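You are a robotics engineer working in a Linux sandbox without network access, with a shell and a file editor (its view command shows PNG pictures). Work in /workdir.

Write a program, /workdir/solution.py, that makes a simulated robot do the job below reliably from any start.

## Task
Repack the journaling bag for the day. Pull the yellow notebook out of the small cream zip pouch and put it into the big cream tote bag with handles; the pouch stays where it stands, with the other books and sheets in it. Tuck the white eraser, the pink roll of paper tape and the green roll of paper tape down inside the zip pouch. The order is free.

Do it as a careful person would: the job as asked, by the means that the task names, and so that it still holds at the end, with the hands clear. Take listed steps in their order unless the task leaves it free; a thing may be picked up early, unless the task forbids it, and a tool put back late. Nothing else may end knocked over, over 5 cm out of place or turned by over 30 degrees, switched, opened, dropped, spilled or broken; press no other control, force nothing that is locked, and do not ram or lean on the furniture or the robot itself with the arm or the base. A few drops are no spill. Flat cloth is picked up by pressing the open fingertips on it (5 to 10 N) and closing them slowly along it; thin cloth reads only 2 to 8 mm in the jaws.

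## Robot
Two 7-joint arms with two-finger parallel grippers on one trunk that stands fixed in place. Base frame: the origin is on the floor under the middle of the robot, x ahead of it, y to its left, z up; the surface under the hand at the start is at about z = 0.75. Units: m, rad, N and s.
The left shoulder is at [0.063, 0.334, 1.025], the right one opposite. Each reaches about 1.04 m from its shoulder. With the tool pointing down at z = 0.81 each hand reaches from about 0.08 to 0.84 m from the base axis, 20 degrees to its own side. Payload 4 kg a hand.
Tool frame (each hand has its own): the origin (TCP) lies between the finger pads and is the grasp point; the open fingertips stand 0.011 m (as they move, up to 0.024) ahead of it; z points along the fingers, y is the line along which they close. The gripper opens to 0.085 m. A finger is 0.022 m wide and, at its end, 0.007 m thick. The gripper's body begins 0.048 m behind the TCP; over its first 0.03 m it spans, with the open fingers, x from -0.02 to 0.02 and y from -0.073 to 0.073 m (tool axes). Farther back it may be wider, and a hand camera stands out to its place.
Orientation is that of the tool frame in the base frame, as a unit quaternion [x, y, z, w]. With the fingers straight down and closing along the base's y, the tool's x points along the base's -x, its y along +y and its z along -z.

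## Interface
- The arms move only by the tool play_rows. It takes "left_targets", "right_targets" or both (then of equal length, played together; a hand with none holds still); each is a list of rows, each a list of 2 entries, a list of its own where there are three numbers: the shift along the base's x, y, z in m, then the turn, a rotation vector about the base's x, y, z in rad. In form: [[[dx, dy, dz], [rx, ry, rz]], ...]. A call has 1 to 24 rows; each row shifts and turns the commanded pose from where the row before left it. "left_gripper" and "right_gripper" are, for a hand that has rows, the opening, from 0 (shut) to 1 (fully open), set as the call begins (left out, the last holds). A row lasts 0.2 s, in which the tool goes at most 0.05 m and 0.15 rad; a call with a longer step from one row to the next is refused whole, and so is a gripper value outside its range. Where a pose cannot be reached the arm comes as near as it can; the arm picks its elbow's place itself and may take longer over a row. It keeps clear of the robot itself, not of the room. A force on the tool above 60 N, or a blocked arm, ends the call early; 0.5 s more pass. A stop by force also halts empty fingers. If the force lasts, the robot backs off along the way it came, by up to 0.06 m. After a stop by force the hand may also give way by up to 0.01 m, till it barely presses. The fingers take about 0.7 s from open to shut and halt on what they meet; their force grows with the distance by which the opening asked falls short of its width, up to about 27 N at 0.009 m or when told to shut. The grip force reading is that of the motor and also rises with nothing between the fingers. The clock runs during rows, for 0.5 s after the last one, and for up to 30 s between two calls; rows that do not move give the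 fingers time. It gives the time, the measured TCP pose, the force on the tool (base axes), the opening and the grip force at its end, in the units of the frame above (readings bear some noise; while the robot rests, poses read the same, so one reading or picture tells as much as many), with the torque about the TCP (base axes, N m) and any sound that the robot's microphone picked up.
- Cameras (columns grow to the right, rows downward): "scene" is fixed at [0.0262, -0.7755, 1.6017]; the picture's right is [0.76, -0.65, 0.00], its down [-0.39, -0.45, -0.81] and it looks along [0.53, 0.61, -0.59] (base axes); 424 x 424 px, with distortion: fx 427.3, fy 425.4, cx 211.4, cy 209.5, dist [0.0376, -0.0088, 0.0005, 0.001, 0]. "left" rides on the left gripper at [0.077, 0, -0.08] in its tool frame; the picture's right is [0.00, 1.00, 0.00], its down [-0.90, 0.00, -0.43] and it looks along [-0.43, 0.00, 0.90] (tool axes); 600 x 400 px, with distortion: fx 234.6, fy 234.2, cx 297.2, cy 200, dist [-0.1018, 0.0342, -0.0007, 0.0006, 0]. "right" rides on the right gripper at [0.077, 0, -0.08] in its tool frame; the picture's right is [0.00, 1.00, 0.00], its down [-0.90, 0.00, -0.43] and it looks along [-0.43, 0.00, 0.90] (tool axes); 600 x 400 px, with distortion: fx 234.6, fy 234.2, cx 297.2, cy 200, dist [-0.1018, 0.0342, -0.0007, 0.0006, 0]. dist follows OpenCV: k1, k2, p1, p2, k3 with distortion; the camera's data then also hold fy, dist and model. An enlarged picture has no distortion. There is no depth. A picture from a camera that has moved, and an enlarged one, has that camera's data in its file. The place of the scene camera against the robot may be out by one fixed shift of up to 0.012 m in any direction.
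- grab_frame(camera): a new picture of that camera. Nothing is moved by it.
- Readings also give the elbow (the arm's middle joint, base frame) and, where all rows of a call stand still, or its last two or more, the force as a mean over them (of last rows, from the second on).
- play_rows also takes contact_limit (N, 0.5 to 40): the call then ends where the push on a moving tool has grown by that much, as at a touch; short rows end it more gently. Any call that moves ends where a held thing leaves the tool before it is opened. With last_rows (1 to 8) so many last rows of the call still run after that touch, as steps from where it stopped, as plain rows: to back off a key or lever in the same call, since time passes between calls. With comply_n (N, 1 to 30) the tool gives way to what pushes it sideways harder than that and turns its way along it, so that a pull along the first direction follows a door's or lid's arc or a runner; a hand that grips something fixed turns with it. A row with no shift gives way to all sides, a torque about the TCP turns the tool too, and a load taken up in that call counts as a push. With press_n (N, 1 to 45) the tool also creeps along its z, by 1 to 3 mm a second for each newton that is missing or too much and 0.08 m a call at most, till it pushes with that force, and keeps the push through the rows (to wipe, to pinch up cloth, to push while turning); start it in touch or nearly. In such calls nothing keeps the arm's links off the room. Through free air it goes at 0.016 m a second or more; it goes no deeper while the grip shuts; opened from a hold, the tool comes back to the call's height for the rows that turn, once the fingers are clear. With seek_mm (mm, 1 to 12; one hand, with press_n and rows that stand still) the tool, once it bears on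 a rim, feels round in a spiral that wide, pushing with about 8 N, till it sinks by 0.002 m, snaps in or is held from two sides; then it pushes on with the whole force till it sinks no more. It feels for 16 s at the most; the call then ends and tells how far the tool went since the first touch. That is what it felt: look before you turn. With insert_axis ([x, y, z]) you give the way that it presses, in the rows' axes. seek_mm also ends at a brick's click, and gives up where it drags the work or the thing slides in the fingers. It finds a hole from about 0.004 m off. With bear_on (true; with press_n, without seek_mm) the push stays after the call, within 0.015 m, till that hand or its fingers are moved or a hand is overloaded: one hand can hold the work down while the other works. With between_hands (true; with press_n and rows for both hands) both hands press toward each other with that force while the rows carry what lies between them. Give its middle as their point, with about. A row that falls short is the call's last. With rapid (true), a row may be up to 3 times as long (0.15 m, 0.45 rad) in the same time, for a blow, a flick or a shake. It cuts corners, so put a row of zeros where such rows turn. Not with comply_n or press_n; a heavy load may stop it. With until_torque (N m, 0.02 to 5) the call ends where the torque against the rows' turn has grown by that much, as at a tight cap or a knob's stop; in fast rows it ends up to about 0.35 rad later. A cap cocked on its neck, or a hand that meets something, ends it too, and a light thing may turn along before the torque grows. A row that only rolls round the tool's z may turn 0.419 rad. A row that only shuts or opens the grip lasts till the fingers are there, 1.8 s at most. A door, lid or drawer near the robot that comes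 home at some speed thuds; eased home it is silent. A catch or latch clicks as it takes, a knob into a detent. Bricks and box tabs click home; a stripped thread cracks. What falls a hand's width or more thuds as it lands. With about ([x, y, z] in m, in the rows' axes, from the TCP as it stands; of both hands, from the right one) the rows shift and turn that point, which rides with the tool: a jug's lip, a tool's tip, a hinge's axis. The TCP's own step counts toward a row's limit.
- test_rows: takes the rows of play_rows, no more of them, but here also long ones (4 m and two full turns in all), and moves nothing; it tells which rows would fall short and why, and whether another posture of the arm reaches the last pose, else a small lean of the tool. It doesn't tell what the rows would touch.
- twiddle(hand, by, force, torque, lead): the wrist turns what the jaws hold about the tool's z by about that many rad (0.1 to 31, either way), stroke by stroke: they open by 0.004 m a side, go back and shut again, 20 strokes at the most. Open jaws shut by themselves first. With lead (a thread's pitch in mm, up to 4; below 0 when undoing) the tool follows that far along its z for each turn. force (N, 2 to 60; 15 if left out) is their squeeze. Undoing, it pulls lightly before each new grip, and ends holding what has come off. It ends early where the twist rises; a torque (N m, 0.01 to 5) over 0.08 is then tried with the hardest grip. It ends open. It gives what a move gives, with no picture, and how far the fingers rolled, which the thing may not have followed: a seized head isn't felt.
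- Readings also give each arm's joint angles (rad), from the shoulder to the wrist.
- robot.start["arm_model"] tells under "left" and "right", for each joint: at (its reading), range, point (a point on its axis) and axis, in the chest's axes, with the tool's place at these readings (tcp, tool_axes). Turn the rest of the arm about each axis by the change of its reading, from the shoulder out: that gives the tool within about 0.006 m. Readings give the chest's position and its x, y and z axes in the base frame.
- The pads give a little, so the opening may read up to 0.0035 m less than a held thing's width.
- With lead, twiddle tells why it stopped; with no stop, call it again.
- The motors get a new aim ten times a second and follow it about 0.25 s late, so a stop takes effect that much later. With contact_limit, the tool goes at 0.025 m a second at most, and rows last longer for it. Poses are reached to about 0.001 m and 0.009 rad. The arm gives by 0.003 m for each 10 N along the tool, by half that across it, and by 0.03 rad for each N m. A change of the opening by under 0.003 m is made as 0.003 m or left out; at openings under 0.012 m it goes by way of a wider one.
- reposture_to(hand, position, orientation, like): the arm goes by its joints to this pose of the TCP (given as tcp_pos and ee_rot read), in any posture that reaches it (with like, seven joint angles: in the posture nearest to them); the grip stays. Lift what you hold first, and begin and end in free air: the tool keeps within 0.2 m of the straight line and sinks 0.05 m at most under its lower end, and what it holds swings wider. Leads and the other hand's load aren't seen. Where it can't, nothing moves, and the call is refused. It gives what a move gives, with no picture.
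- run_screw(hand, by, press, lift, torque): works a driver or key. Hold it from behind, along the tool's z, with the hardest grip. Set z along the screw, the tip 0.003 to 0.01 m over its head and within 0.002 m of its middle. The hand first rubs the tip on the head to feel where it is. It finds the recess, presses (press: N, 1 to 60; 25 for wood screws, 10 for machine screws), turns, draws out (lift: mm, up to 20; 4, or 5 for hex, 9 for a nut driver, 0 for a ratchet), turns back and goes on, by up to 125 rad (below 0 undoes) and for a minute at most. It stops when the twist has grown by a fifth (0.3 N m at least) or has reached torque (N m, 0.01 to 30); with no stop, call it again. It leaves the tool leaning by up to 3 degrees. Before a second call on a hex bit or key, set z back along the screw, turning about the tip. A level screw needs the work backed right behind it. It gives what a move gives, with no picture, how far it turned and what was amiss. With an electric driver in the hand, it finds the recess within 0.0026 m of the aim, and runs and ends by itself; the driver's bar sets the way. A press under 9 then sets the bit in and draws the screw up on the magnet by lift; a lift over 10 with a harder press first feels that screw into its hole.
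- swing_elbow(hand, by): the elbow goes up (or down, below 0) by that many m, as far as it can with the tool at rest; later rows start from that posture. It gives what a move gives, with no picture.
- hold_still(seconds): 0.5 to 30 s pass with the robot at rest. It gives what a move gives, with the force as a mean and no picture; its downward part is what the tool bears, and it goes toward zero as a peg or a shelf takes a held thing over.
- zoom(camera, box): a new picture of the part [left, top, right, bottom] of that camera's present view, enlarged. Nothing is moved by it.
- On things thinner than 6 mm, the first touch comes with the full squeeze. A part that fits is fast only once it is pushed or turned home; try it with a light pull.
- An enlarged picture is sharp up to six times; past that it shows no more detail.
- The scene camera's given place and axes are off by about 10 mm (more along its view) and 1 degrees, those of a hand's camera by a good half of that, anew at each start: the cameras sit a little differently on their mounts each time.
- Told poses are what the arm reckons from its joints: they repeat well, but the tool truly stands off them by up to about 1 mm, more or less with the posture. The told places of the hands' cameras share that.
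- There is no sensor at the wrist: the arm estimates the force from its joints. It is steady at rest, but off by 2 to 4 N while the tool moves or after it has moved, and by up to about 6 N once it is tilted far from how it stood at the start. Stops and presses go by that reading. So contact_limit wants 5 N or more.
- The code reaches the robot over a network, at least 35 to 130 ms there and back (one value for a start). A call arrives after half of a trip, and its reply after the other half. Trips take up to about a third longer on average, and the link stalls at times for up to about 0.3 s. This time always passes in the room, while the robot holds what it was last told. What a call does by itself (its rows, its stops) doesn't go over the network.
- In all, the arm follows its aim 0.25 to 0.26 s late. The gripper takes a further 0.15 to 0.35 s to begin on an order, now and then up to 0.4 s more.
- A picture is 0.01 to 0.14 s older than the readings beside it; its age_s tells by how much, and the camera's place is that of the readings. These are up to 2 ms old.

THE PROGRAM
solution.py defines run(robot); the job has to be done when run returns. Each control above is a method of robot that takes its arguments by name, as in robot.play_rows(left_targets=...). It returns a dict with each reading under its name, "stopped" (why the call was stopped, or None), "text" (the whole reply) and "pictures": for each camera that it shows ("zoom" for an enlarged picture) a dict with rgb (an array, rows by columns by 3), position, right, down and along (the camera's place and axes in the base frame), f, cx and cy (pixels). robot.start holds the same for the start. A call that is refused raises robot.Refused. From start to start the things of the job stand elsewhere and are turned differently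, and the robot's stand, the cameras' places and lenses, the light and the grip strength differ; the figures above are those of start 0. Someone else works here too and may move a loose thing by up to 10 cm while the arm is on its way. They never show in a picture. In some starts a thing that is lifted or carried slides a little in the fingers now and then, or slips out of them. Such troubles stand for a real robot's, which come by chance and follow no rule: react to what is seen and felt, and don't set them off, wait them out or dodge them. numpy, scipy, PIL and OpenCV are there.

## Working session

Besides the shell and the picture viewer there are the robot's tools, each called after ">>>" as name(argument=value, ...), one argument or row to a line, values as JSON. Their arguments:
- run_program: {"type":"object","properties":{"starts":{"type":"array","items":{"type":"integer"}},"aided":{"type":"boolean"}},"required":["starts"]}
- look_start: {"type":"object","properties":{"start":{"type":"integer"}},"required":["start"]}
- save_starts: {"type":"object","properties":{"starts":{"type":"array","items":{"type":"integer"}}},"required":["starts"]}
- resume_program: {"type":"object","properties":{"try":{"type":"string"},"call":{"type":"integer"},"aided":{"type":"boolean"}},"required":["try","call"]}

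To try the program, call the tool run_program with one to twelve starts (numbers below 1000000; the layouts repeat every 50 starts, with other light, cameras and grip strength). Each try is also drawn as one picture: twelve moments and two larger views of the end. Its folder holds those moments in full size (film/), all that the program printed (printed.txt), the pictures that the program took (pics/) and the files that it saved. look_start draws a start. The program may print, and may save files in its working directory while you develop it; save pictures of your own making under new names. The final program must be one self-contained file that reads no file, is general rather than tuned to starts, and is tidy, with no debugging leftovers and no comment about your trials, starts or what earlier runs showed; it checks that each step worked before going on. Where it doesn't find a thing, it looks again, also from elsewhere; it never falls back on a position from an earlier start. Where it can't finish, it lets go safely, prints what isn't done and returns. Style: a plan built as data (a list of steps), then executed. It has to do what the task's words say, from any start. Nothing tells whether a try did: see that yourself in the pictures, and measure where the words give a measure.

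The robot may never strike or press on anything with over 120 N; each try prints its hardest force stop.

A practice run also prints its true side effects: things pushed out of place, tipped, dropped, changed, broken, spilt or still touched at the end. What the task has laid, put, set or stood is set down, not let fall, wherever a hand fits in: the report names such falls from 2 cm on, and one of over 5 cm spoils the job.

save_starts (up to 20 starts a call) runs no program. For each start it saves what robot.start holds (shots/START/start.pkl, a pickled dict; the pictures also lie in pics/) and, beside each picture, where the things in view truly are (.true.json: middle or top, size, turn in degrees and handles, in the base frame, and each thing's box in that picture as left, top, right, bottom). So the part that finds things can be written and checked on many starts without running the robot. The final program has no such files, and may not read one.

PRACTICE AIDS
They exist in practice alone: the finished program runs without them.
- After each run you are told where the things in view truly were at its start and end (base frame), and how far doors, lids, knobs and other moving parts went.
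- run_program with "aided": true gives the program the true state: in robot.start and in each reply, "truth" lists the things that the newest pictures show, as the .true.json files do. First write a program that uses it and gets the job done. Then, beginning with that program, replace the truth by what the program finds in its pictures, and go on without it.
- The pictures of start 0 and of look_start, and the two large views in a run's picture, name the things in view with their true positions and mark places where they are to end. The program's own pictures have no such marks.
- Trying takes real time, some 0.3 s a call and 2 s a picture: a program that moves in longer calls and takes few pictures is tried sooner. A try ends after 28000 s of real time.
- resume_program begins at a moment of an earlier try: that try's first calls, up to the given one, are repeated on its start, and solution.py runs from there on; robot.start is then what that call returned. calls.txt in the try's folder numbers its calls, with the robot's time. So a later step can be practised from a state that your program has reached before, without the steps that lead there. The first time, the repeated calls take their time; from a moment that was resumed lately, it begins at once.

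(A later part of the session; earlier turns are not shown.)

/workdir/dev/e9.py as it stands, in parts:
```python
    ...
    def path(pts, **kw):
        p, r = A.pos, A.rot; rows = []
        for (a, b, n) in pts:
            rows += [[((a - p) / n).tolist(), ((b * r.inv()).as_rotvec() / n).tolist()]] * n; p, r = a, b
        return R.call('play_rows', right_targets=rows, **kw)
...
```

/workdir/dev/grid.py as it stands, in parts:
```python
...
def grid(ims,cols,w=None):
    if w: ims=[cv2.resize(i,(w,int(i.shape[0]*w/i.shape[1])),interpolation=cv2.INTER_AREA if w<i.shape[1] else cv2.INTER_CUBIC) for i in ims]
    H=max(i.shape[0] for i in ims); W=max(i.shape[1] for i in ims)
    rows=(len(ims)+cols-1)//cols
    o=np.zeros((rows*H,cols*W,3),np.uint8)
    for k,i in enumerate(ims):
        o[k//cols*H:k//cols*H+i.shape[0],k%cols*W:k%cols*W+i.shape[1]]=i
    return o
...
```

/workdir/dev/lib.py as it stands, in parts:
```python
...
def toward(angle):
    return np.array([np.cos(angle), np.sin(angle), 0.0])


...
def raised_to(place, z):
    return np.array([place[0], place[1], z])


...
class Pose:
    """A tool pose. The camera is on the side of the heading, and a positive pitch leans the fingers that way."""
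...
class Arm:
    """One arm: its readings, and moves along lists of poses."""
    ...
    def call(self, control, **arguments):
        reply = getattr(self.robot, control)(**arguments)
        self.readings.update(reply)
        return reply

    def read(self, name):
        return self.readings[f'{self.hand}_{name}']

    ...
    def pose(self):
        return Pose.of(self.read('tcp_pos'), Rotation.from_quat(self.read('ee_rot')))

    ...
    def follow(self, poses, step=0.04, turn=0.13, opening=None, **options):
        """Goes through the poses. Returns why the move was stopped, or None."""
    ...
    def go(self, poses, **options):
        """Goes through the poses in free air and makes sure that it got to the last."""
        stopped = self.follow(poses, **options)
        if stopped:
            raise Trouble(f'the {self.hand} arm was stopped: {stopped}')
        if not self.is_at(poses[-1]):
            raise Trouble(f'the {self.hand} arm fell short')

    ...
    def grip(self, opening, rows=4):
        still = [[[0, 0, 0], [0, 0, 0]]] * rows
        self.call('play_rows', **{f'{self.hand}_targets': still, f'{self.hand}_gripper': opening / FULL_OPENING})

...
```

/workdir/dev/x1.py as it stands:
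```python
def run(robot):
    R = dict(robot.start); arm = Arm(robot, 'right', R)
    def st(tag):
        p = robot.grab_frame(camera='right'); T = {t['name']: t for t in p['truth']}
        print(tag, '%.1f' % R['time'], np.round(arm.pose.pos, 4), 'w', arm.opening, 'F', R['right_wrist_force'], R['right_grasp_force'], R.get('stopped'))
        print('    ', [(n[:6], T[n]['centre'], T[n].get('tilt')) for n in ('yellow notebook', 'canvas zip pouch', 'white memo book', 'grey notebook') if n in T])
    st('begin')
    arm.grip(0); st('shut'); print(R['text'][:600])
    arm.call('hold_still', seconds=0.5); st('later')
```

```bash
cd /workdir; python - <<'E'
s=open('dev/x1.py').read()
s=s[:s.index("    arm.grip(0); st('shut')")]+"""    for w in (0.02, 0.016, 0.0125, 0.009, 0.005, 0):
        arm.grip(w, 2); st('to %.4f' % w)
"""
open('dev/x1.py','w').write(s)
E
cat dev/lib.py dev/x1.py > solution.py
```

```text
(no output)
```

>>> resume_program(
  try="020_start202",
  call=33,
  aided=true,
)

```text
start 202: the program ran to its end; ended at 96 s after 13 calls; force stops 0; side effects: yellow notebook is still touched; picture: runs/023_start202/film.png
truly, at the start (base frame, m): yellow notebook middle [0.677, -0.256, 0.808], turned 82.0 degrees; canvas tote bag middle [0.968, -0.076, 0.834]; eraser middle [0.233, -0.092, 0.756], turned -147.0 degrees; canvas zip pouch middle [0.671, -0.255, 0.808]; washi tape roll middle [0.791, 0.116, 0.757], turned 16.0 degrees; washi tape roll middle [0.467, 0.17, 0.757], turned 146.0 degrees
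truly, at the end (base frame, m): yellow notebook middle [0.677, -0.255, 0.808], turned 82.0 degrees; canvas tote bag middle [0.968, -0.076, 0.834]; eraser middle [0.233, -0.092, 0.756], turned -147.0 degrees; canvas zip pouch middle [0.671, -0.255, 0.808]; washi tape roll middle [0.791, 0.116, 0.757], turned 16.0 degrees; washi tape roll middle [0.467, 0.17, 0.757], turned 146.0 degrees; yellow notebook cover middle [0.678, -0.248, 0.806], turned to -0.0 degrees (shut 0.0, open 180.0); kraft card middle [0.666, -0.28, 0.807], its own corners [[0.621, -0.277, 0.751], [0.711, -0.289, 0.751], [0.711, -0.283, 0.863], [0.622, -0.271, 0.863]], 12% lying open; grey notebook cover middle [0.671, -0.262, 0.803], turned to 0.0 degrees (shut 0.0, open 180.0); sticker sheet middle [0.663, -0.278, 0.807], its own corners [[0.605, -0.273, 0.751], [0.72, -0.289, 0.751], [0.721, -0.283, 0.862], [0.606, -0.267, 0.862]], 12% lying open; white memo book middle [0.679, -0.238, 0.803], turned 82.0 degrees; sticker sheet middle [0.663, -0.277, 0.805], its own corners [[0.602, -0.271, 0.751], [0.723, -0.287, 0.751], [0.724, -0.283, 0.859], [0.603, -0.267, 0.859]], 12% lying open; grey notebook middle [0.67, -0.27, 0.803], turned 83.0 degrees; white memo book cover middle [0.68, -0.232, 0.803], turned to -0.0 degrees (shut 0.0, open 180.0); zip pull middle [0.759, -0.274, 0.869], turned to 25.0 degrees (shut 0.0, open 25.0); pouch zip slider middle [0.763, -0.263, 0.875], turned 167.0 degrees
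truly, parts that move: yellow notebook cover turns from 0 (shut) to 180 (open) degrees: 0 at the start, 0 to 0 on the way, -0 at the end; grey notebook cover turns from 0 (shut) to 180 (open) degrees: -0 at the start, -0 to -0 on the way, 0 at the end; white memo book cover turns from 0 (shut) to 180 (open) degrees: -0 at the start, -0 to -0 on the way, -0 at the end; black sticker album cover turns from 0 (shut) to 180 (open) degrees: -0 at the start, -0 to -0 on the way, -0 at the end; zip pull turns from 0 (shut) to 25 (open) degrees: -4.9 at the start, -4.9 to 25 on the way, 25 at the end
begin 86.0 [ 0.6756 -0.2545  0.8805] w 0.024 F [-0.2, 1.3, 0.4] 0.1 None
     [('yellow', [0.677, -0.256, 0.808], 90), ('canvas', [0.671, -0.255, 0.808], None), ('white ', [0.679, -0.24, 0.803], 89), ('grey n', [0.67, -0.27, 0.802], 91)]
to 0.0200 87.5 [ 0.6757 -0.2543  0.8806] w 0.0199 F [-0.2, 1.3, 0.2] 0.0 None
     [('yellow', [0.677, -0.256, 0.808], 90), ('canvas', [0.671, -0.255, 0.808], None), ('white ', [0.679, -0.24, 0.803], 90), ('grey n', [0.67, -0.27, 0.802], 91)]
to 0.0160 88.9 [ 0.6757 -0.2543  0.8805] w 0.0161 F [-0.2, 1.3, 0.2] 0.1 None
     [('yellow', [0.677, -0.256, 0.808], 90), ('canvas', [0.671, -0.255, 0.808], None), ('white ', [0.679, -0.24, 0.803], 90), ('grey n', [0.67, -0.27, 0.802], 91)]
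to 0.0125 90.7 [ 0.6757 -0.2543  0.8814] w 0.0137 F [-0.3, 1.7, 1.0] 4.1 None
     [('yellow', [0.677, -0.256, 0.808], 91), ('canvas', [0.671, -0.255, 0.808], None), ('white ', [0.679, -0.24, 0.803], 90), ('grey n', [0.67, -0.27, 0.802], 91)]
to 0.0090 92.2 [ 0.6761 -0.2548  0.884 ] w 0.0091 F [2.3, -0.5, 2.5] 0.6 stopped in row 2 (right hand): the held thing left the tool; the commanded pose is now the measured one
     [('yellow', [0.677, -0.257, 0.808], 92), ('canvas', [0.671, -0.255, 0.808], None), ('white ', [0.679, -0.24, 0.803], 89), ('grey n', [0.67, -0.27, 0.803], 92)]
to 0.0050 94.3 [ 0.6759 -0.255   0.8836] w 0.0053 F [0.7, 0.1, 4.2] 0.0 None
     [('yellow', [0.677, -0.256, 0.808], 93), ('canvas', [0.671, -0.255, 0.808], None), ('white ', [0.679, -0.24, 0.803], 90), ('grey n', [0.67, -0.271, 0.803], 92)]
to 0.0000 95.7 [ 0.6758 -0.2553  0.8836] w 0.0 F [0.7, 0.0, 4.0] 28.9 None
     [('yellow', [0.677, -0.255, 0.808], 94), ('canvas', [0.671, -0.255, 0.808], None), ('white ', [0.679, -0.238, 0.803], 91), ('grey n', [0.67, -0.27, 0.803], 92)]
```

```bash
cd /workdir; ls runs/023_start202/pics | head -20; python - <<'E'
import cv2,glob,sys
sys.path.insert(0,'dev'); from grid import grid
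fs=sorted(glob.glob('runs/023_start202/pics/*right*.png'))
print(fs)
cv2.imwrite('v/a.png',grid([cv2.resize(cv2.imread(f)[150:350,225:375],None,fx=3,fy=3,interpolation=cv2.INTER_CUBIC) for f in fs[-7:]],4))
E
```

```text
045_right.json
045_right.png
047_right.json
047_right.png
049_right.json
049_right.png
052_right.json
052_right.png
054_right.json
054_right.png
056_right.json
056_right.png
059_right.json
059_right.png
['runs/023_start202/pics/045_right.png', 'runs/023_start202/pics/047_right.png', 'runs/023_start202/pics/049_right.png', 'runs/023_start202/pics/052_right.png', 'runs/023_start202/pics/054_right.png', 'runs/023_start202/pics/056_right.png', 'runs/023_start202/pics/059_right.png']
```

View /workdir/v/a.png

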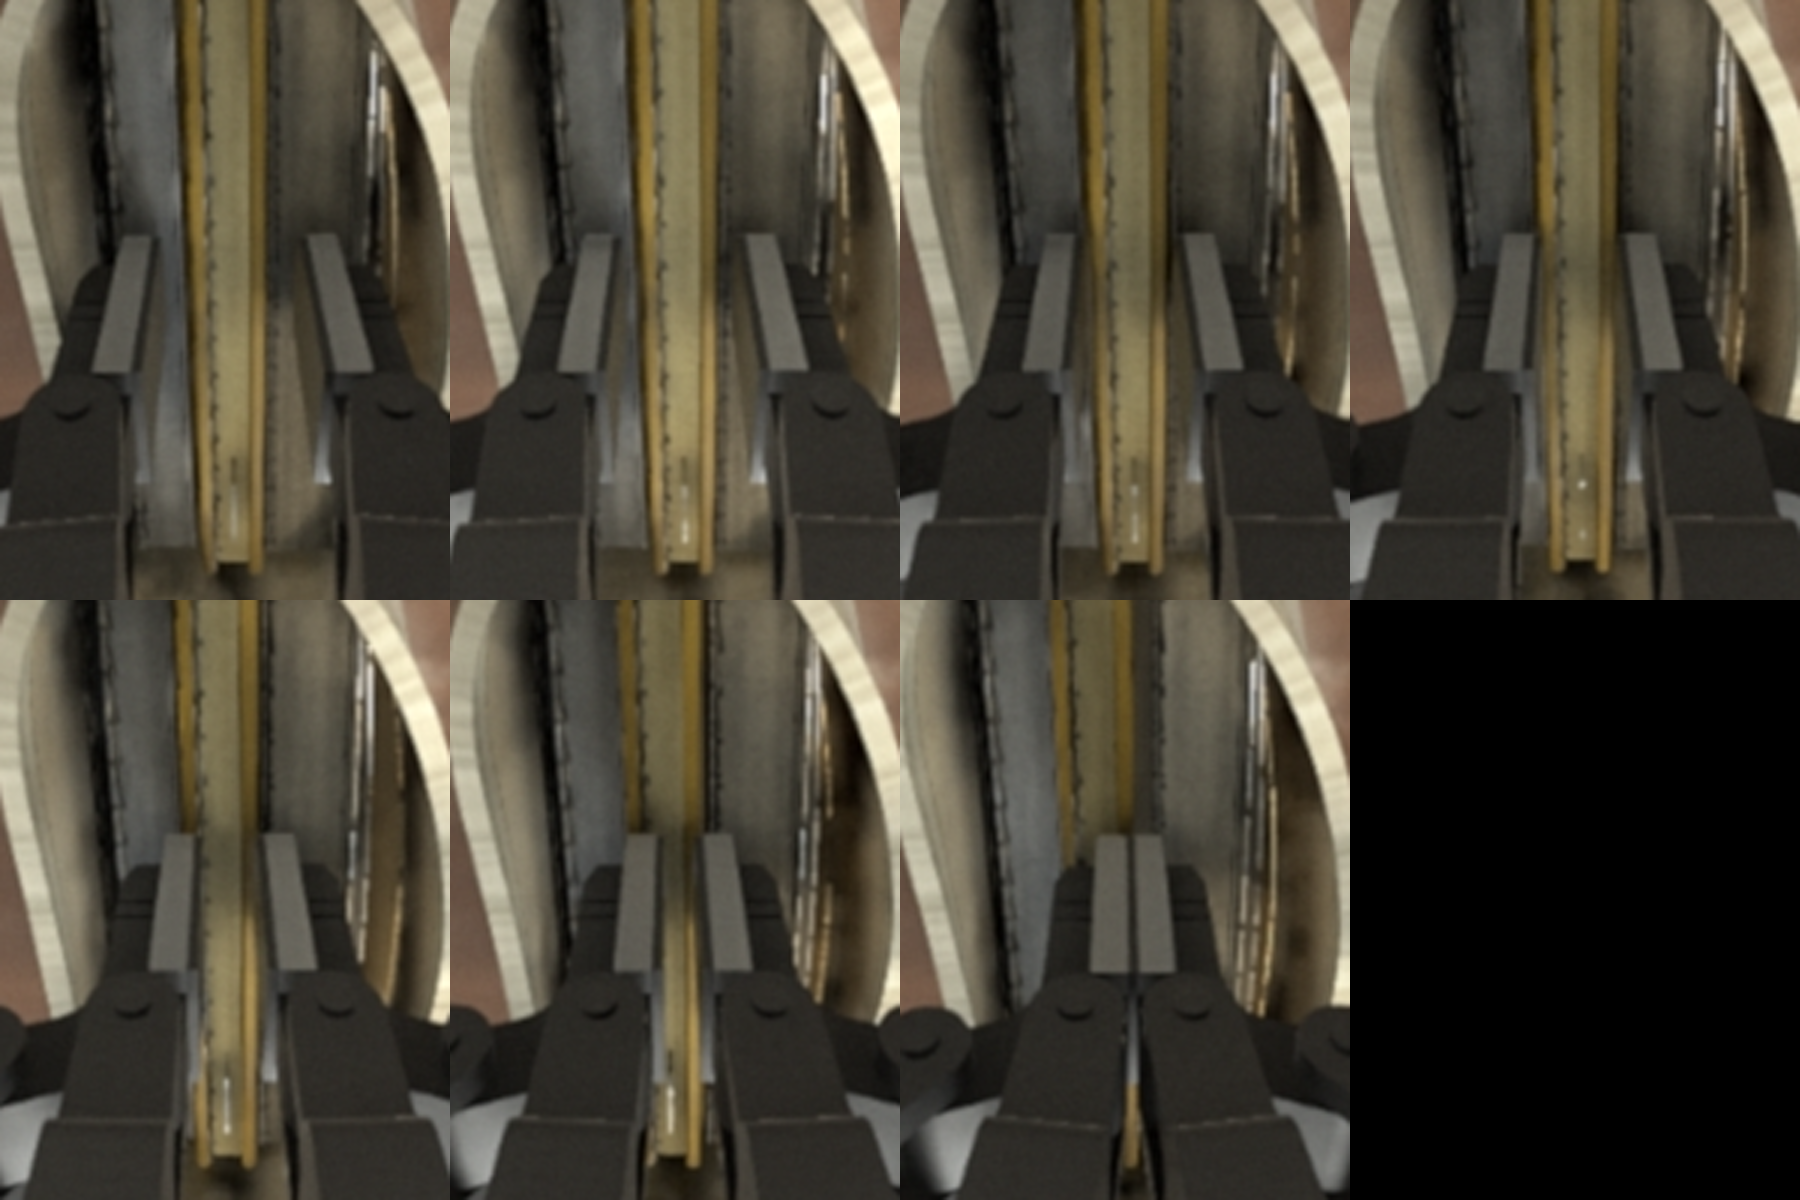

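```bash
cd /workdir; cat > dev/x1.py <<'E'
def run(robot):
    R = dict(robot.start); arm = Arm(robot, 'right', R)
    p0 = arm.pose; al = toward(p0.heading); ac = toward(p0.heading + np.pi / 2)
    c = raised_to(p0.pos, 0.9)
    arm.go([Pose(c, p0.heading)], opening=0); arm.grip(0)
    def touch(tag, xy, z0, z1):
        arm.go([Pose(raised_to(xy, z0), p0.heading)], step=0.01)
        arm.follow([Pose(raised_to(xy, z1), p0.heading)], step=0.001, contact_limit=3)
        a = arm.pose.pos[2]; arm.call('hold_still', seconds=0.5)
        print(tag, 'z %.4f %.4f' % (a, arm.pose.pos[2]), R['right_wrist_force'], 'w', arm.opening)
        arm.go([Pose(raised_to(xy, 0.9), p0.heading)], step=0.01)
    touch('notebook', c, 0.895, 0.875)
    touch('notebook+40', c + al * 0.04, 0.895, 0.875)
    touch('memo', c + ac * 0.0155, 0.895, 0.87)
    touch('grey', c - ac * 0.015, 0.895, 0.87)
    arm.go([Pose(raised_to(c, 0.95), p0.heading), Pose(raised_to(c + ac * 0.16, 0.95), p0.heading)])
    touch('desk', c + ac * 0.16, 0.785, 0.765)
    T = {t['name']: t for t in robot.start['truth']}
    for n in ('yellow notebook', 'yellow notebook cover', 'white memo book', 'white memo book cover', 'grey notebook', 'grey notebook cover', 'black sticker album'): print(T.get(n))
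E
cat dev/lib.py dev/x1.py > solution.py
```

```text
(no output)
```

>>> resume_program(
  try="020_start202",
  call=31,
  aided=true,
)

```text
start 202: the program ran to its end; ended at 128 s after 23 calls; force stops 0; side effects: none; picture: runs/024_start202/film.png
truly, at the start (base frame, m): yellow notebook middle [0.677, -0.256, 0.808], turned 82.0 degrees; canvas tote bag middle [0.968, -0.076, 0.834]; eraser middle [0.233, -0.092, 0.756], turned -147.0 degrees; canvas zip pouch middle [0.671, -0.255, 0.808]; washi tape roll middle [0.791, 0.116, 0.757], turned 16.0 degrees; washi tape roll middle [0.467, 0.17, 0.757], turned 146.0 degrees
truly, at the end (base frame, m): yellow notebook middle [0.677, -0.256, 0.808], turned 82.0 degrees; canvas tote bag middle [0.968, -0.076, 0.834]; eraser middle [0.233, -0.092, 0.756], turned -147.0 degrees; canvas zip pouch middle [0.671, -0.255, 0.808]; washi tape roll middle [0.791, 0.116, 0.757], turned 16.0 degrees; washi tape roll middle [0.467, 0.17, 0.757], turned 146.0 degrees; paper scrap middle [0.749, -0.104, 0.75], its own corners [[0.742, -0.1, 0.75], [0.752, -0.112, 0.75], [0.756, -0.108, 0.75], [0.745, -0.097, 0.75]], 100% lying open; white memo book cover middle [0.68, -0.234, 0.804], turned to -0.0 degrees (shut 0.0, open 180.0); white memo book middle [0.679, -0.24, 0.803], turned -87.0 degrees; yellow notebook cover middle [0.678, -0.249, 0.807], turned to 0.0 degrees (shut 0.0, open 180.0); zip pull middle [0.759, -0.278, 0.877], turned to -5.4 degrees (shut 0.0, open 25.0); grey notebook middle [0.67, -0.27, 0.802], turned 83.0 degrees; sticker sheet middle [0.663, -0.278, 0.805], its own corners [[0.602, -0.271, 0.751], [0.723, -0.287, 0.751], [0.723, -0.285, 0.859], [0.602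, -0.269, 0.859]], 10% lying open; sticker sheet middle [0.663, -0.279, 0.807], its own corners [[0.605, -0.273, 0.751], [0.72, -0.289, 0.751], [0.72, -0.285, 0.862], [0.605, -0.27, 0.862]], 10% lying open; kraft card middle [0.666, -0.282, 0.807], its own corners [[0.621, -0.277, 0.751], [0.711, -0.289, 0.751], [0.711, -0.285, 0.863], [0.622, -0.273, 0.863]], 11% lying open; lobster clasp middle [0.757, -0.303, 0.847], turned to -1.8 degrees (shut 0.0, open 110.0)
truly, parts that move: yellow notebook cover turns from 0 (shut) to 180 (open) degrees: 0 at the start, 0 to 0 on the way, 0 at the end; zip pull turns from 0 (shut) to 25 (open) degrees: -5.7 at the start, -5.7 to -5.4 on the way, -5.4 at the end; white memo book cover turns from 0 (shut) to 180 (open) degrees: -0 at the start, -0 to -0 on the way, -0 at the end; lobster clasp turns from 0 (shut) to 110 (open) degrees: -1.8 at the start, -1.8 to -1.8 on the way, -1.8 at the end; flowered planner strap turns from 0 (shut) to 90 (open) degrees: -0 at the start, -0 to -0 on the way, -0 at the end; flowered planner cover turns from 0 (shut) to 180 (open) degrees: 0 at the start, 0 to 0 on the way, 0 at the end; black journal cover turns from 0 (shut) to 180 (open) degrees: 1 at the start, 1 to 1 on the way, 1 at the end; key ring turns from 0 (shut) to 120 (open) degrees: -2.6 at the start, -2.6 to -2.3 on the way, -2.3 at the end
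notebook z 0.8828 0.8829 [-0.6, 0.0, 2.5] w 0.0
notebook+40 z 0.8827 0.8828 [-0.4, 0.0, 0.5] w 0.0
memo z 0.8786 0.8786 [0.1, -0.1, 2.8] w 0.0
grey z 0.8778 0.8780 [-0.3, 1.5, 1.5] w 0.0
desk z 0.7738 0.7738 [0.8, -0.1, 1.9] w 0.0
{'name': 'yellow notebook', 'centre': [0.677, -0.256, 0.808], 'size': [0.114, 0.156, 0.01], 'yaw': 82.0, 'tilt': 90, 'foot_top_z': [0.751, 0.865]}
{'name': 'yellow notebook cover', 'centre': [0.678, -0.249, 0.807], 'handles': [[0.678, -0.249, 0.857]], 'moves': 'turns', 'axis': [-0.99, 0.13, 0.0], 'pivot': [0.678, -0.25, 0.754], 'now': 0.0, 'shut_open': [0.0, 180.0]}
{'name': 'white memo book', 'centre': [0.679, -0.24, 0.803], 'size': [0.104, 0.146, 0.011], 'yaw': -89.0, 'tilt': 90, 'foot_top_z': [0.751, 0.855]}
{'name': 'white memo book cover', 'centre': [0.68, -0.233, 0.804], 'handles': [[0.68, -0.234, 0.853]], 'moves': 'turns', 'axis': [-0.99, 0.14, 0.0], 'pivot': [0.679, -0.233, 0.752], 'now': -0.0, 'shut_open': [0.0, 180.0]}
None
{'name': 'grey notebook cover', 'centre': [0.671, -0.262, 0.803], 'handles': [[0.672, -0.261, 0.852]], 'moves': 'turns', 'axis': [-0.99, 0.13, 0.0], 'pivot': [0.671, -0.262, 0.752], 'now': -0.0, 'shut_open': [0.0, 180.0]}
None
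```

```bash
cd /workdir/dev; wc -l *.py; cat build.sh; cat head.py arm.py
```

```text
   220 aid1.py
   233 aid2.py
   127 arm.py
   101 base.py
   119 cam.py
    22 d2.py
    29 data.py
    79 dbg.py
    26 e1.py
    23 e10.py
    38 e2.py
    20 e3.py
    17 e4.py
    17 e5.py
    18 e6.py
    25 e7.py
     5 e8.py
    33 e9.py
    40 feas.py
   153 find.py
    20 geo.py
    15 grid.py
   113 head.py
   436 job.py
    11 lay.py
   948 lib.py
    10 mont.py
    12 show.py
    10 t1.py
     8 t10.py
    13 t11.py
    24 t12.py
    13 t13.py
    20 t14.py
    39 t15.py
    30 t16.py
    18 t17.py
    16 t18.py
    19 t19.py
    32 t2.py
    13 t3.py
    22 t4.py
     8 t5.py
    11 t6.py
    20 t7.py
    15 t8.py
    20 t9.py
    19 x1.py
  3280 total
cd /workdir/dev; cat head.py arm.py cam.py find.py job.py > lib.py; cat lib.py dbg.py > ../solution.py; python -m py_compile ../solution.py
"""Repack the journaling bag: yellow notebook into the tote, eraser and tape rolls into the zip pouch."""
from dataclasses import dataclass, replace
from functools import cache
from itertools import combinations, product

import cv2
import numpy as np
from scipy import ndimage
from scipy.optimize import least_squares
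from scipy.spatial.transform import Rotation

rad = np.radians
UP = np.array([0.0, 0.0, 1.0])
DESK = 0.75
BOOK_TOPS = DESK + 0.105

FINGERS_DOWN = Rotation.from_quat([1, 0, 0, 0])
CAMERA = np.array([0.077, 0.0, -0.08])
CAMERA_TILT = rad(25.5)
FULL_OPENING = 0.085
TIP_AHEAD = 0.024
TIP_HALF_WIDTH = 0.011
WRIST = np.array([0.0, 0.0, -0.309])
NEAREST_WRIST, FARTHEST_WRIST = 0.28, 0.725
# Spheres that cover a hand: x, y, z in the tool frame, and radius.
HAND = np.array([[0, 0.035, 0.005, 0.018], [0, -0.035, 0.005, 0.018], [0, 0.048, -0.05, 0.025], [0, -0.048, -0.05, 0.025],
                 [0, 0, -0.1, 0.045], [0, 0, -0.16, 0.045], [0, 0, -0.23, 0.05], [0, 0, -0.31, 0.06],
                 [0.077, 0, -0.085, 0.03], [0.06, 0, -0.17, 0.045]])


class Trouble(Exception):
    """A step did not work out."""


# ---------------------------------------------------------------- geometry

def wrap(angle, period=2 * np.pi):
    return (angle + period / 2) % period - period / 2


def toward(angle):
    return np.array([np.cos(angle), np.sin(angle), 0.0])


def bearing(vector):
    return np.arctan2(vector[1], vector[0])


def raised_to(place, z):
    return np.array([place[0], place[1], z])


@dataclass(eq=False)
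class Pose:
    """A tool pose. The camera is on the side of the heading, and a positive pitch leans the fingers that way."""
    pos: np.ndarray
    heading: float = 0.0
    pitch: float = 0.0
    roll: float = 0.0

    @classmethod
    def of(cls, pos, rot):
        heading, nod, roll = (rot * FINGERS_DOWN.inv()).as_euler('ZYX')
        return cls(np.array(pos, float), heading, -nod, roll)

    @classmethod
    def putting(cls, tool_point, place, *angles):
        """The pose with these angles that brings a point of the tool frame to a place."""
        return cls(place - cls(np.zeros(3), *angles).point(tool_point), *angles)

    @property
    def rot(self):
        return Rotation.from_euler('ZYX', [self.heading, -self.pitch, self.roll]) * FINGERS_DOWN

    def point(self, tool_point):
        return self.pos + self.rot.apply(tool_point)

    def local(self, place):
        return self.rot.inv().apply(place - self.pos)

    def moved(self, shift):
        return replace(self, pos=self.pos + shift)

    def at_height(self, z):
        return replace(self, pos=raised_to(self.pos, z))


@dataclass(eq=False)
class Thing:
    """An upright box: the middle of its top, the direction of its length, and its size."""
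    top: np.ndarray
    yaw: float
    size: np.ndarray

    @property
    def along(self):
        return toward(self.yaw)

    @property
    def across(self):
        return toward(self.yaw + np.pi / 2)

    def distance(self, points):
        d = points - self.top
        outside = np.stack([abs(d @ self.along) - self.size[0] / 2, abs(d @ self.across) - self.size[1] / 2, d[..., 2]])
        return np.linalg.norm(np.maximum(outside, 0), axis=0)


def clearance(pose, things, spheres=HAND):
    centres = pose.point(spheres[:, :3])
    return min(((thing.distance(centres) - spheres[:, 3]).min() for thing in things), default=1.0)


# ---------------------------------------------------------------- arms


class Arm:
    """One arm: its readings, and moves along lists of poses."""

    def __init__(self, robot, hand, readings):
        self.robot, self.hand, self.readings = robot, hand, readings
        self.side = 1 if hand == 'left' else -1
        self.shoulder = np.add(robot.start['chest position'], [0.06, 0.333 * self.side, 0.0])
        self.mount = np.zeros(6)
        self.rest = Pose(np.array([0.35, 0.48 * self.side, 1.2]), 0.4 * self.side, rad(15))

    def call(self, control, **arguments):
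        reply = getattr(self.robot, control)(**arguments)
        self.readings.update(reply)
        return reply

    def read(self, name):
        return self.readings[f'{self.hand}_{name}']

    @property
    def pose(self):
        return Pose.of(self.read('tcp_pos'), Rotation.from_quat(self.read('ee_rot')))

    @property
    def opening(self):
        return self.read('grip_width')

    def stretch(self, pose):
        return np.linalg.norm(pose.point(WRIST) - self.shoulder)

    def twist(self, pose):
        """The heading against the arm's own direction; the wrist cannot turn through half a circle from it."""
        return wrap(pose.heading - bearing(pose.pos - self.shoulder))

    def eased(self, pose, pivot=(0, 0, 0)):
        """The pose, leaned about a point of the tool toward the shoulder if it is out of reach as it stands."""
        place = pose.point(pivot)
        axis = np.cross(pose.point(WRIST) - place, self.shoulder - place)
        nudge = Rotation.from_rotvec(axis / np.linalg.norm(axis) * rad(1))
        for _ in range(60):
            if self.stretch(pose) <= FARTHEST_WRIST:
                break
            rot = nudge * pose.rot
            pose = Pose.of(place - rot.apply(pivot), rot)
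        return pose

    def view(self, place, rise):
        """A pose from which the camera looks down on a place, as nearly from above as the arm reaches."""
        heading = bearing(place - self.shoulder)
        for lean in np.linspace(0, 1, 21):
            spot = place + UP * rise - toward(heading) * 0.2 * lean ** 3
            pose = Pose.putting(CAMERA, spot, heading, CAMERA_TILT + rad(40) * min(1, 1.4 * lean))
            if self.stretch(pose) < FARTHEST_WRIST - 0.02:
                break
        return pose

    def between(self, poses, step, turn):
        """Poses about a step or a turn apart that lead from the first pose through the others."""
        out = [poses[0]]
        for a, b in zip(poses, poses[1:]):
            swing = wrap(bearing(b.pos - self.shoulder) - bearing(a.pos - self.shoulder))
            turns = np.array([self.twist(b) - self.twist(a) + swing, b.pitch - a.pitch, b.roll - a.roll])
            if abs(wrap(turns[0])) < 0.3:
                turns[0] = wrap(turns[0])
            angle = np.hypot(abs(turns[0]) + abs(turns[2]), turns[1])
            count = int(max(np.linalg.norm(b.pos - a.pos) / step, angle / turn)) + 1
            for share in np.arange(1, count) / count:
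                angles = np.add([a.heading, a.pitch, a.roll], share * turns)
                out.append(self.eased(Pose(a.pos + share * (b.pos - a.pos), *angles)))
            out.append(b)
        return out

    def rows(self, poses, step, turn):
        rows = []
        path = self.between([self.pose, *poses], step, turn)
        for a, b in zip(path, path[1:]):
            shift, rotation = b.pos - a.pos, (b.rot * a.rot.inv()).as_rotvec()
            parts = int(np.linalg.norm(rotation) / (turn * 1.14)) + 1
            rows += [[(shift / parts).tolist(), (rotation / parts).tolist()]] * parts
        return rows

    def can_follow(self, poses):
        try:
            reply = self.robot.test_rows(**{f'{self.hand}_targets': self.rows(poses, 0.5, 0.7)})
        except self.robot.Refused:
            return False
        return 'fall short' not in reply['text']

    def follow(self, poses, step=0.04, turn=0.13, opening=None, **options):
        """Goes through the poses. Returns why the move was stopped, or None."""
        rows = self.rows(poses, step, turn)
        if opening is not None:
            options[f'{self.hand}_gripper'] = opening / FULL_OPENING
        for first in range(0, len(rows), 24):
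            reply = self.call('play_rows', **{f'{self.hand}_targets': rows[first:first + 24]}, **options)
            if reply['stopped'] or 'out of reach' in reply['text']:
                return reply['stopped']
        return None

    def go(self, poses, **options):
        """Goes through the poses in free air and makes sure that it got to the last."""
        stopped = self.follow(poses, **options)
        if stopped:
            raise Trouble(f'the {self.hand} arm was stopped: {stopped}')
        if not self.is_at(poses[-1]):
            raise Trouble(f'the {self.hand} arm fell short')

    def is_at(self, goal, shift=0.006, turn=0.04):
        now = self.pose
        return np.linalg.norm(now.pos - goal.pos) < shift and (now.rot * goal.rot.inv()).magnitude() < turn

    def settle(self, goal):
        for _ in range(2):
            if not self.is_at(goal, 0.0006, 0.006):
                self.go([goal])

    def grip(self, opening, rows=4):
        still = [[[0, 0, 0], [0, 0, 0]]] * rows
        self.call('play_rows', **{f'{self.hand}_targets': still, f'{self.hand}_gripper': opening / FULL_OPENING})

    def look(self):
        self.call('hold_still', seconds=0.5)
        return Shot(self.call('grab_frame', camera=self.hand)['pictures'][self.hand], self.mount)
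```

```bash
cd /workdir/dev; cat cam.py find.py
```

```text
# ---------------------------------------------------------------- cameras

class Shot:
    """A picture from a hand camera. The mount is the camera's error: a shift and a turn in its own axes."""

    def __init__(self, picture, mount):
        self.rgb = picture['rgb']
        self.told_place = np.array(picture['position'], float)
        self.told_axes = np.column_stack([picture['right'], picture['down'], picture['along']])
        self.focal = np.array([picture['f'], picture.get('fy') or picture['f']])
        self.middle = np.array([picture['cx'], picture['cy']])
        self.lens = np.zeros(5) if picture.get('dist') is None else np.array(picture['dist'])
        self.mount = mount

    def frame(self, mount=None):
        mount = self.mount if mount is None else mount
        return self.told_place + self.told_axes @ mount[:3], self.told_axes @ Rotation.from_rotvec(mount[3:]).as_matrix()

    @property
    def place(self):
        return self.frame()[0]

    def project(self, points):
        place, axes = self.frame()
        seen = (points - place) @ axes
        depth = np.maximum(seen[..., 2], 1e-3)
        x, y = seen[..., 0] / depth, seen[..., 1] / depth
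        k1, k2, p1, p2, k3 = self.lens
        r = np.minimum(x * x + y * y, 4.0)
        scale = 1 + r * (k1 + r * (k2 + r * k3))
        bent = np.stack([x * scale + 2 * p1 * x * y + p2 * (r + 2 * x * x),
                         y * scale + p1 * (r + 2 * y * y) + 2 * p2 * x * y], -1)
        return bent * self.focal + self.middle

    def flatten(self, grid):
        """The picture's colours at the grid's points, and where these are in view."""
        pixels = self.project(grid.points).astype(np.float32)
        height, width = self.rgb.shape[:2]
        seen = (pixels > 1).all(-1) & (pixels < [width - 2, height - 2]).all(-1)
        spacing = np.linalg.norm(np.diff(pixels, axis=0), axis=-1)[seen[1:]]
        blur = 0.4 * np.median(spacing) if spacing.size else 0
        image = self.rgb.astype(np.float32)
        if blur > 0.5:
            image = cv2.GaussianBlur(image, (0, 0), blur)
        return cv2.remap(image, pixels[..., 0], pixels[..., 1], cv2.INTER_LINEAR, borderMode=cv2.BORDER_REPLICATE), seen


class Grid:
    """Evenly spaced points on a level plane. Rows step along the yaw, columns across it."""

    def __init__(self, middle, yaw, length, width, cell):
        self.middle, self.yaw, self.cell = np.array(middle, float), yaw, cell
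        self.half = np.round(np.array([length, width]) / 2 / cell).astype(int)
        self.points = self.place(np.stack(np.mgrid[:2 * self.half[0] + 1, :2 * self.half[1] + 1], -1))

    def place(self, index):
        offset = (np.asarray(index) - self.half) * self.cell
        return self.middle + offset[..., :1] * toward(self.yaw) + offset[..., 1:] * toward(self.yaw + np.pi / 2)


def blurred(image, sigma):
    return cv2.GaussianBlur(image.astype(np.float32), (0, 0), sigma)


def texture(image):
    """The fine pattern of a picture, free of its lighting."""
    level = np.log(image.mean(-1) + 10)
    detail = blurred(level, 0.8) - blurred(level, 4)
    return np.clip(128 + 45 * detail / np.sqrt(blurred(detail ** 2, 6) + 0.012 ** 2), 0, 255).astype(np.uint8)


def common_points(a, b):
    """Desk-level points at which two shots show the same detail, and how well each pair is fixed along x and y."""
    rise = max(a.place[2], b.place[2]) - DESK
    grid = Grid([*(a.place + b.place)[:2] / 2, DESK], 0, 2.4 * rise, 2.4 * rise, rise / 280)
    (flat_a, seen_a), (flat_b, seen_b) = a.flatten(grid), b.flatten(grid)
    usable = ndimage.binary_erosion(seen_a & seen_b, iterations=10)
    first, second = texture(flat_a), texture(flat_b)
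    corners = cv2.goodFeaturesToTrack(first, 1200, 0.02, 9, mask=usable.astype(np.uint8), blockSize=9)
    if corners is None:
        return np.zeros((0, 3)), np.zeros((0, 3)), np.zeros((0, 2, 2))
    there, found, _ = cv2.calcOpticalFlowPyrLK(first, second, corners, None, winSize=(21, 21), maxLevel=2)
    corners, there = corners[:, 0, ::-1], there[:, 0, ::-1]
    window = np.mgrid[-10:11, -10:11][:, None]
    patches = [ndimage.map_coordinates(image - 128.0, at.T[..., None, None] + window, order=1)
               for image, at in ((first, corners), (second, there))]
    alike = (patches[0] * patches[1]).sum((1, 2)) / (np.prod([np.linalg.norm(p, axis=(1, 2)) for p in patches], 0) + 1)
    slopes = [np.stack(np.gradient(p, axis=(1, 2)), -1) for p in patches]
    shared = np.einsum('nrci,nrcj->nij', *slopes)
    strength, ways = np.linalg.eigh(shared + shared.transpose(0, 2, 1))
    weights = np.clip(strength / (strength[:, 1:] + 1), 0, 1)[..., None] * ways.transpose(0, 2, 1)
    good = (found.ravel() > 0) & (alike > 0.65)
    return grid.place(corners[good]), grid.place(there[good]), weights[good]


def calibrate(shots):
    """Sets the shots' shared mount so that they agree on where the details of the desk are."""
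    mount = shots[0].mount
    for tolerances in ((0.004, 0.0015), (0.0008, 0.0004)):
        pairs = []
        for a, b in combinations(shots, 2):
            *points, weights = common_points(a, b)
            pairs.append((weights, [(s, (p - s.place) @ s.frame()[1]) for s, p in zip((a, b), points)]))

        def misfit(guess, tolerance):
            errors = [guess / [0.008, 0.008, 0.008, 0.012, 0.012, 0.012]]
            for weights, sightings in pairs:
                hits = []
                for shot, rays in sightings:
                    place, axes = shot.frame(guess)
                    rays = rays @ axes.T
                    hits.append(place[:2] + rays[:, :2] * (DESK - place[2]) / rays[:, 2:])
                errors.append(np.einsum('nij,nj->ni', weights, hits[0] - hits[1]).ravel() / tolerance)
            return np.concatenate(errors)

        for tolerance in tolerances:
            mount[:] = least_squares(misfit, mount, loss='cauchy', x_scale=1e-3, args=(tolerance,)).x


# ---------------------------------------------------------------- finding things

BRIGHTER = (1.0, 1.0, 1.0)
REDDER = (8.0, -8.0, 0.0)
LESS_RED = (-8.0, 8.0, 0.0)
YELLOWER = (3.0, 3.0, -6.0)
# Tape colours, as the logarithms of red over green and of green over blue.
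TINTS = {'pink': (0.2, 0.02), 'green': (-0.11, 0.08), 'yellow': (0.1, 0.28)}


def edges(corners, colour, count):
    """Probes along a line of corners (mm). To the left of the line the colour is stronger than to its right."""
    corners = np.array(corners, float) / 1000
    run = np.r_[0, np.cumsum(np.linalg.norm(np.diff(corners, axis=0), axis=1))]
    marks = np.linspace(0, run[-1], count + 1)
    stops = np.column_stack([np.interp(marks, run, column) for column in corners.T])
    return [((a + b) / 2, bearing(b - a) + np.pi / 2, colour) for a, b in zip(stops, stops[1:])]


def stripe(corners, colour, count, width):
    """Probes along both sides of a stripe of that colour and width (mm)."""
    return [(point - width / 2000 * toward(inward)[:2], inward, colour)
            for point, normal, _ in edges(corners, colour, count) for inward in (normal, normal + np.pi)]


def ring(radius, colour, count, width):
    return stripe([radius * toward(angle)[:2] for angle in np.linspace(0, 2 * np.pi, 8 * count)], colour, count, width)


def rectangle(u0, u1, v0, v1, colour, along, across):
    corners = [(u0, v0), (u1, v0), (u1, v1), (u0, v1), (u0, v0)]
    return [probe for i, count in enumerate([along, across] * 2) for probe in edges(corners[i:i + 2], colour, count)]


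@dataclass(eq=False)
class Model:
    """What a thing's top looks like: its edges, the turn after which it looks the same, and the score it must reach."""
    name: str
    size: np.ndarray
    probes: list
    period: float
    least: float
    tint: str = None

    @property
    def level(self):
        return DESK + self.size[2]


POUCH_RIM = [(-95, 7.5), (-75, 18.5), (-60, 24), (-40, 27.5), (-5, 30), (35, 33), (55, 30), (65, 26), (87, 3),
             (55, -23.5), (35, -32.5), (15, -36.5), (-5, -37), (-25, -35), (-45, -29.5), (-65, -20.5), (-95, -1)]
PINK_ROLL = Model('pink roll', np.array([0.042, 0.042, 0.015]), ring(18, BRIGHTER, 24, 6), 0, 0.52, 'pink')
GREEN_ROLL = replace(PINK_ROLL, name='green roll', tint='green')
ERASER = Model('eraser', np.array([0.062, 0.022, 0.012]), rectangle(-31, 31, -11, 11, BRIGHTER, 10, 6), np.pi, 0.7)
POUCH = Model('pouch', np.array([0.21, 0.07, 0.125]), stripe(POUCH_RIM, BRIGHTER, 32, 5.5), 2 * np.pi, 0.5)
NOTEBOOK = Model('yellow notebook', np.array([0.152, 0.0132, 0.115]), rectangle(-76, 76, -6.6, 6.6, YELLOWER, 16, 3), np.pi, 0.45)
# The tote is found by the red planner with a strap that stands in it.
PLANNER = Model('tote', np.array([0.184, 0.036, 0.136]),
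                rectangle(-13, 13, -14, 14, REDDER, 0, 6) + stripe([(-90, 0), (90, 0)], REDDER, 8, 36)
                + rectangle(-85, -15, -14, 14, LESS_RED, 4, 0) + rectangle(15, 85, -14, 14, LESS_RED, 4, 0)
                + rectangle(-86, 86, -13, 13, BRIGHTER, 0, 3), np.pi, 0.42)


def search(shot, model, grid, turns, count=1):
    """The places on the grid where the model fits best, as pairs of a score (at most 1) and a thing."""
    flat, seen = shot.flatten(grid)
    slopes = np.gradient(blurred(np.log(flat + 12), 1.0) * 2.8, axis=(0, 1))
    margin = int(max(np.linalg.norm(probe[0]) for probe in model.probes) / grid.cell) + 2
    rows, columns = seen.shape

    @cache
    def response(colour, direction):
        along, across, _ = toward(direction * np.pi / 12)
        contrast = (along * slopes[0] + across * slopes[1]) @ np.float32(colour)
        return np.pad((np.tanh(contrast) * seen).astype(np.float32), margin)

    best, best_turn = np.full(seen.shape, -np.inf, np.float32), np.zeros(seen.shape)
    for turn in turns:
        total = np.zeros_like(best)
        for point, normal, colour in model.probes:
            offset = point[0] * toward(turn) + point[1] * toward(turn + np.pi / 2)
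            row, column = np.round(offset[:2] / grid.cell).astype(int) + margin
            total += response(colour, round((normal + turn) * 12 / np.pi) % 24)[row:row + rows, column:column + columns]
        best_turn[total > best] = turn
        best = np.maximum(best, total)
    peaks = np.argwhere(best == ndimage.maximum_filter(best, int(0.03 / grid.cell)))
    peaks = peaks[np.argsort(-best[tuple(peaks.T)])[:count]]
    return [(best[tuple(peak)] / len(model.probes), Thing(grid.place(peak), grid.yaw + best_turn[tuple(peak)], model.size))
            for peak in peaks]


def tint_of(shot, roll):
    grid = Grid(roll.top, 0, 0.044, 0.044, 0.001)
    on_tape = abs(np.linalg.norm(grid.points - roll.top, axis=-1) - 0.0185) < 0.0015
    tint = -np.diff(np.log(np.median(shot.flatten(grid)[0][on_tape], axis=0) + 8))
    return min(TINTS, key=lambda name: np.linalg.norm(tint - TINTS[name]))


def scan(shot, model, middle, extent):
    """All good fits of the model, at any turn, in a square of the desk."""
    cell = 0.0025 if model.size[0] > 0.1 else 0.002
    turns = np.arange(0, model.period + 1e-6, 2.5 * cell / model.size[0])
    fits = search(shot, model, Grid(raised_to(middle, model.level), 0, extent, extent, cell), turns, 5)
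    return [(score, thing) for score, thing in fits
            if score > model.least and (model.tint is None or tint_of(shot, thing) == model.tint)]


def refine(shot, model, thing, cell=0.0006):
    """Fits the model finely where it is expected. Returns None if it does not fit there."""
    grid = Grid(raised_to(thing.top, model.level), thing.yaw, *(model.size[:2] + 0.025), cell)
    turns = np.arange(-10, 11) * cell / model.size[0] if model.period else [0]
    score, thing = search(shot, model, grid, turns)[0]
    return thing if score > model.least else None


def locate(shot, model, near, cell=0.0006):
    """The thing in a close view, found up to a hand's width from where it was. Returns None if it is not there."""
    fits = (refine(shot, model, thing, cell) for _, thing in scan(shot, model, near.top, 0.26 + model.size[0]))
    return next(filter(None, fits), None)


def slot_in(shot, pouch, shift):
    """The middle of the gap between the two books that stay in the pouch, at a shift along it."""
    grid = Grid(raised_to(pouch.top + pouch.along * shift, BOOK_TOPS), pouch.yaw, 0.07, 0.05, 0.0004)
    blue = np.median(shot.flatten(grid)[0][..., 2], axis=0)
    slope = ndimage.gaussian_filter1d(np.log(blue + 5), 1.5, order=1)
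    offsets = (np.arange(len(blue)) - grid.half[1]) * grid.cell
    left = offsets[np.argmax(slope * (abs(offsets - 0.0095) < 0.0075))]
    right = offsets[np.argmin(slope * (abs(offsets + 0.0065) < 0.0075))]
    return Thing(grid.middle + pouch.across * (left + right) / 2, pouch.yaw, np.array([0.14, left - right, BOOK_TOPS - DESK]))


class Clutter:
    """Where things lie on the desk: the places that look unlike bare wood in every shot."""

    def __init__(self, shots, loose):
        self.grid = Grid([0.65, 0, DESK + 0.01], 0, 1.1, 2.0, 0.004)
        self.taken = np.ones(self.grid.points.shape[:2], bool)
        for shot in shots:
            flat, seen = shot.flatten(self.grid)
            level = np.log(flat + 8)
            tint = level[..., 0] - level[..., 2]
            contrast = np.sqrt(blurred((level - blurred(level, 2.5)) ** 2, 2).mean(-1))
            self.taken &= ~seen | (abs(tint - np.median(tint[seen])) > 0.3) | (contrast > 0.09)
        for thing in loose:
            self.taken &= thing.distance(self.grid.points) > 0.016

    def share(self, points):
        """The share of these points that have something lying under them."""
        index = (np.reshape(points, (-1, 3)) - self.grid.middle)[:, :2] / self.grid.cell + self.grid.half
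        return ndimage.map_coordinates(self.taken.astype(float), index.T, order=0, cval=1).mean()
```

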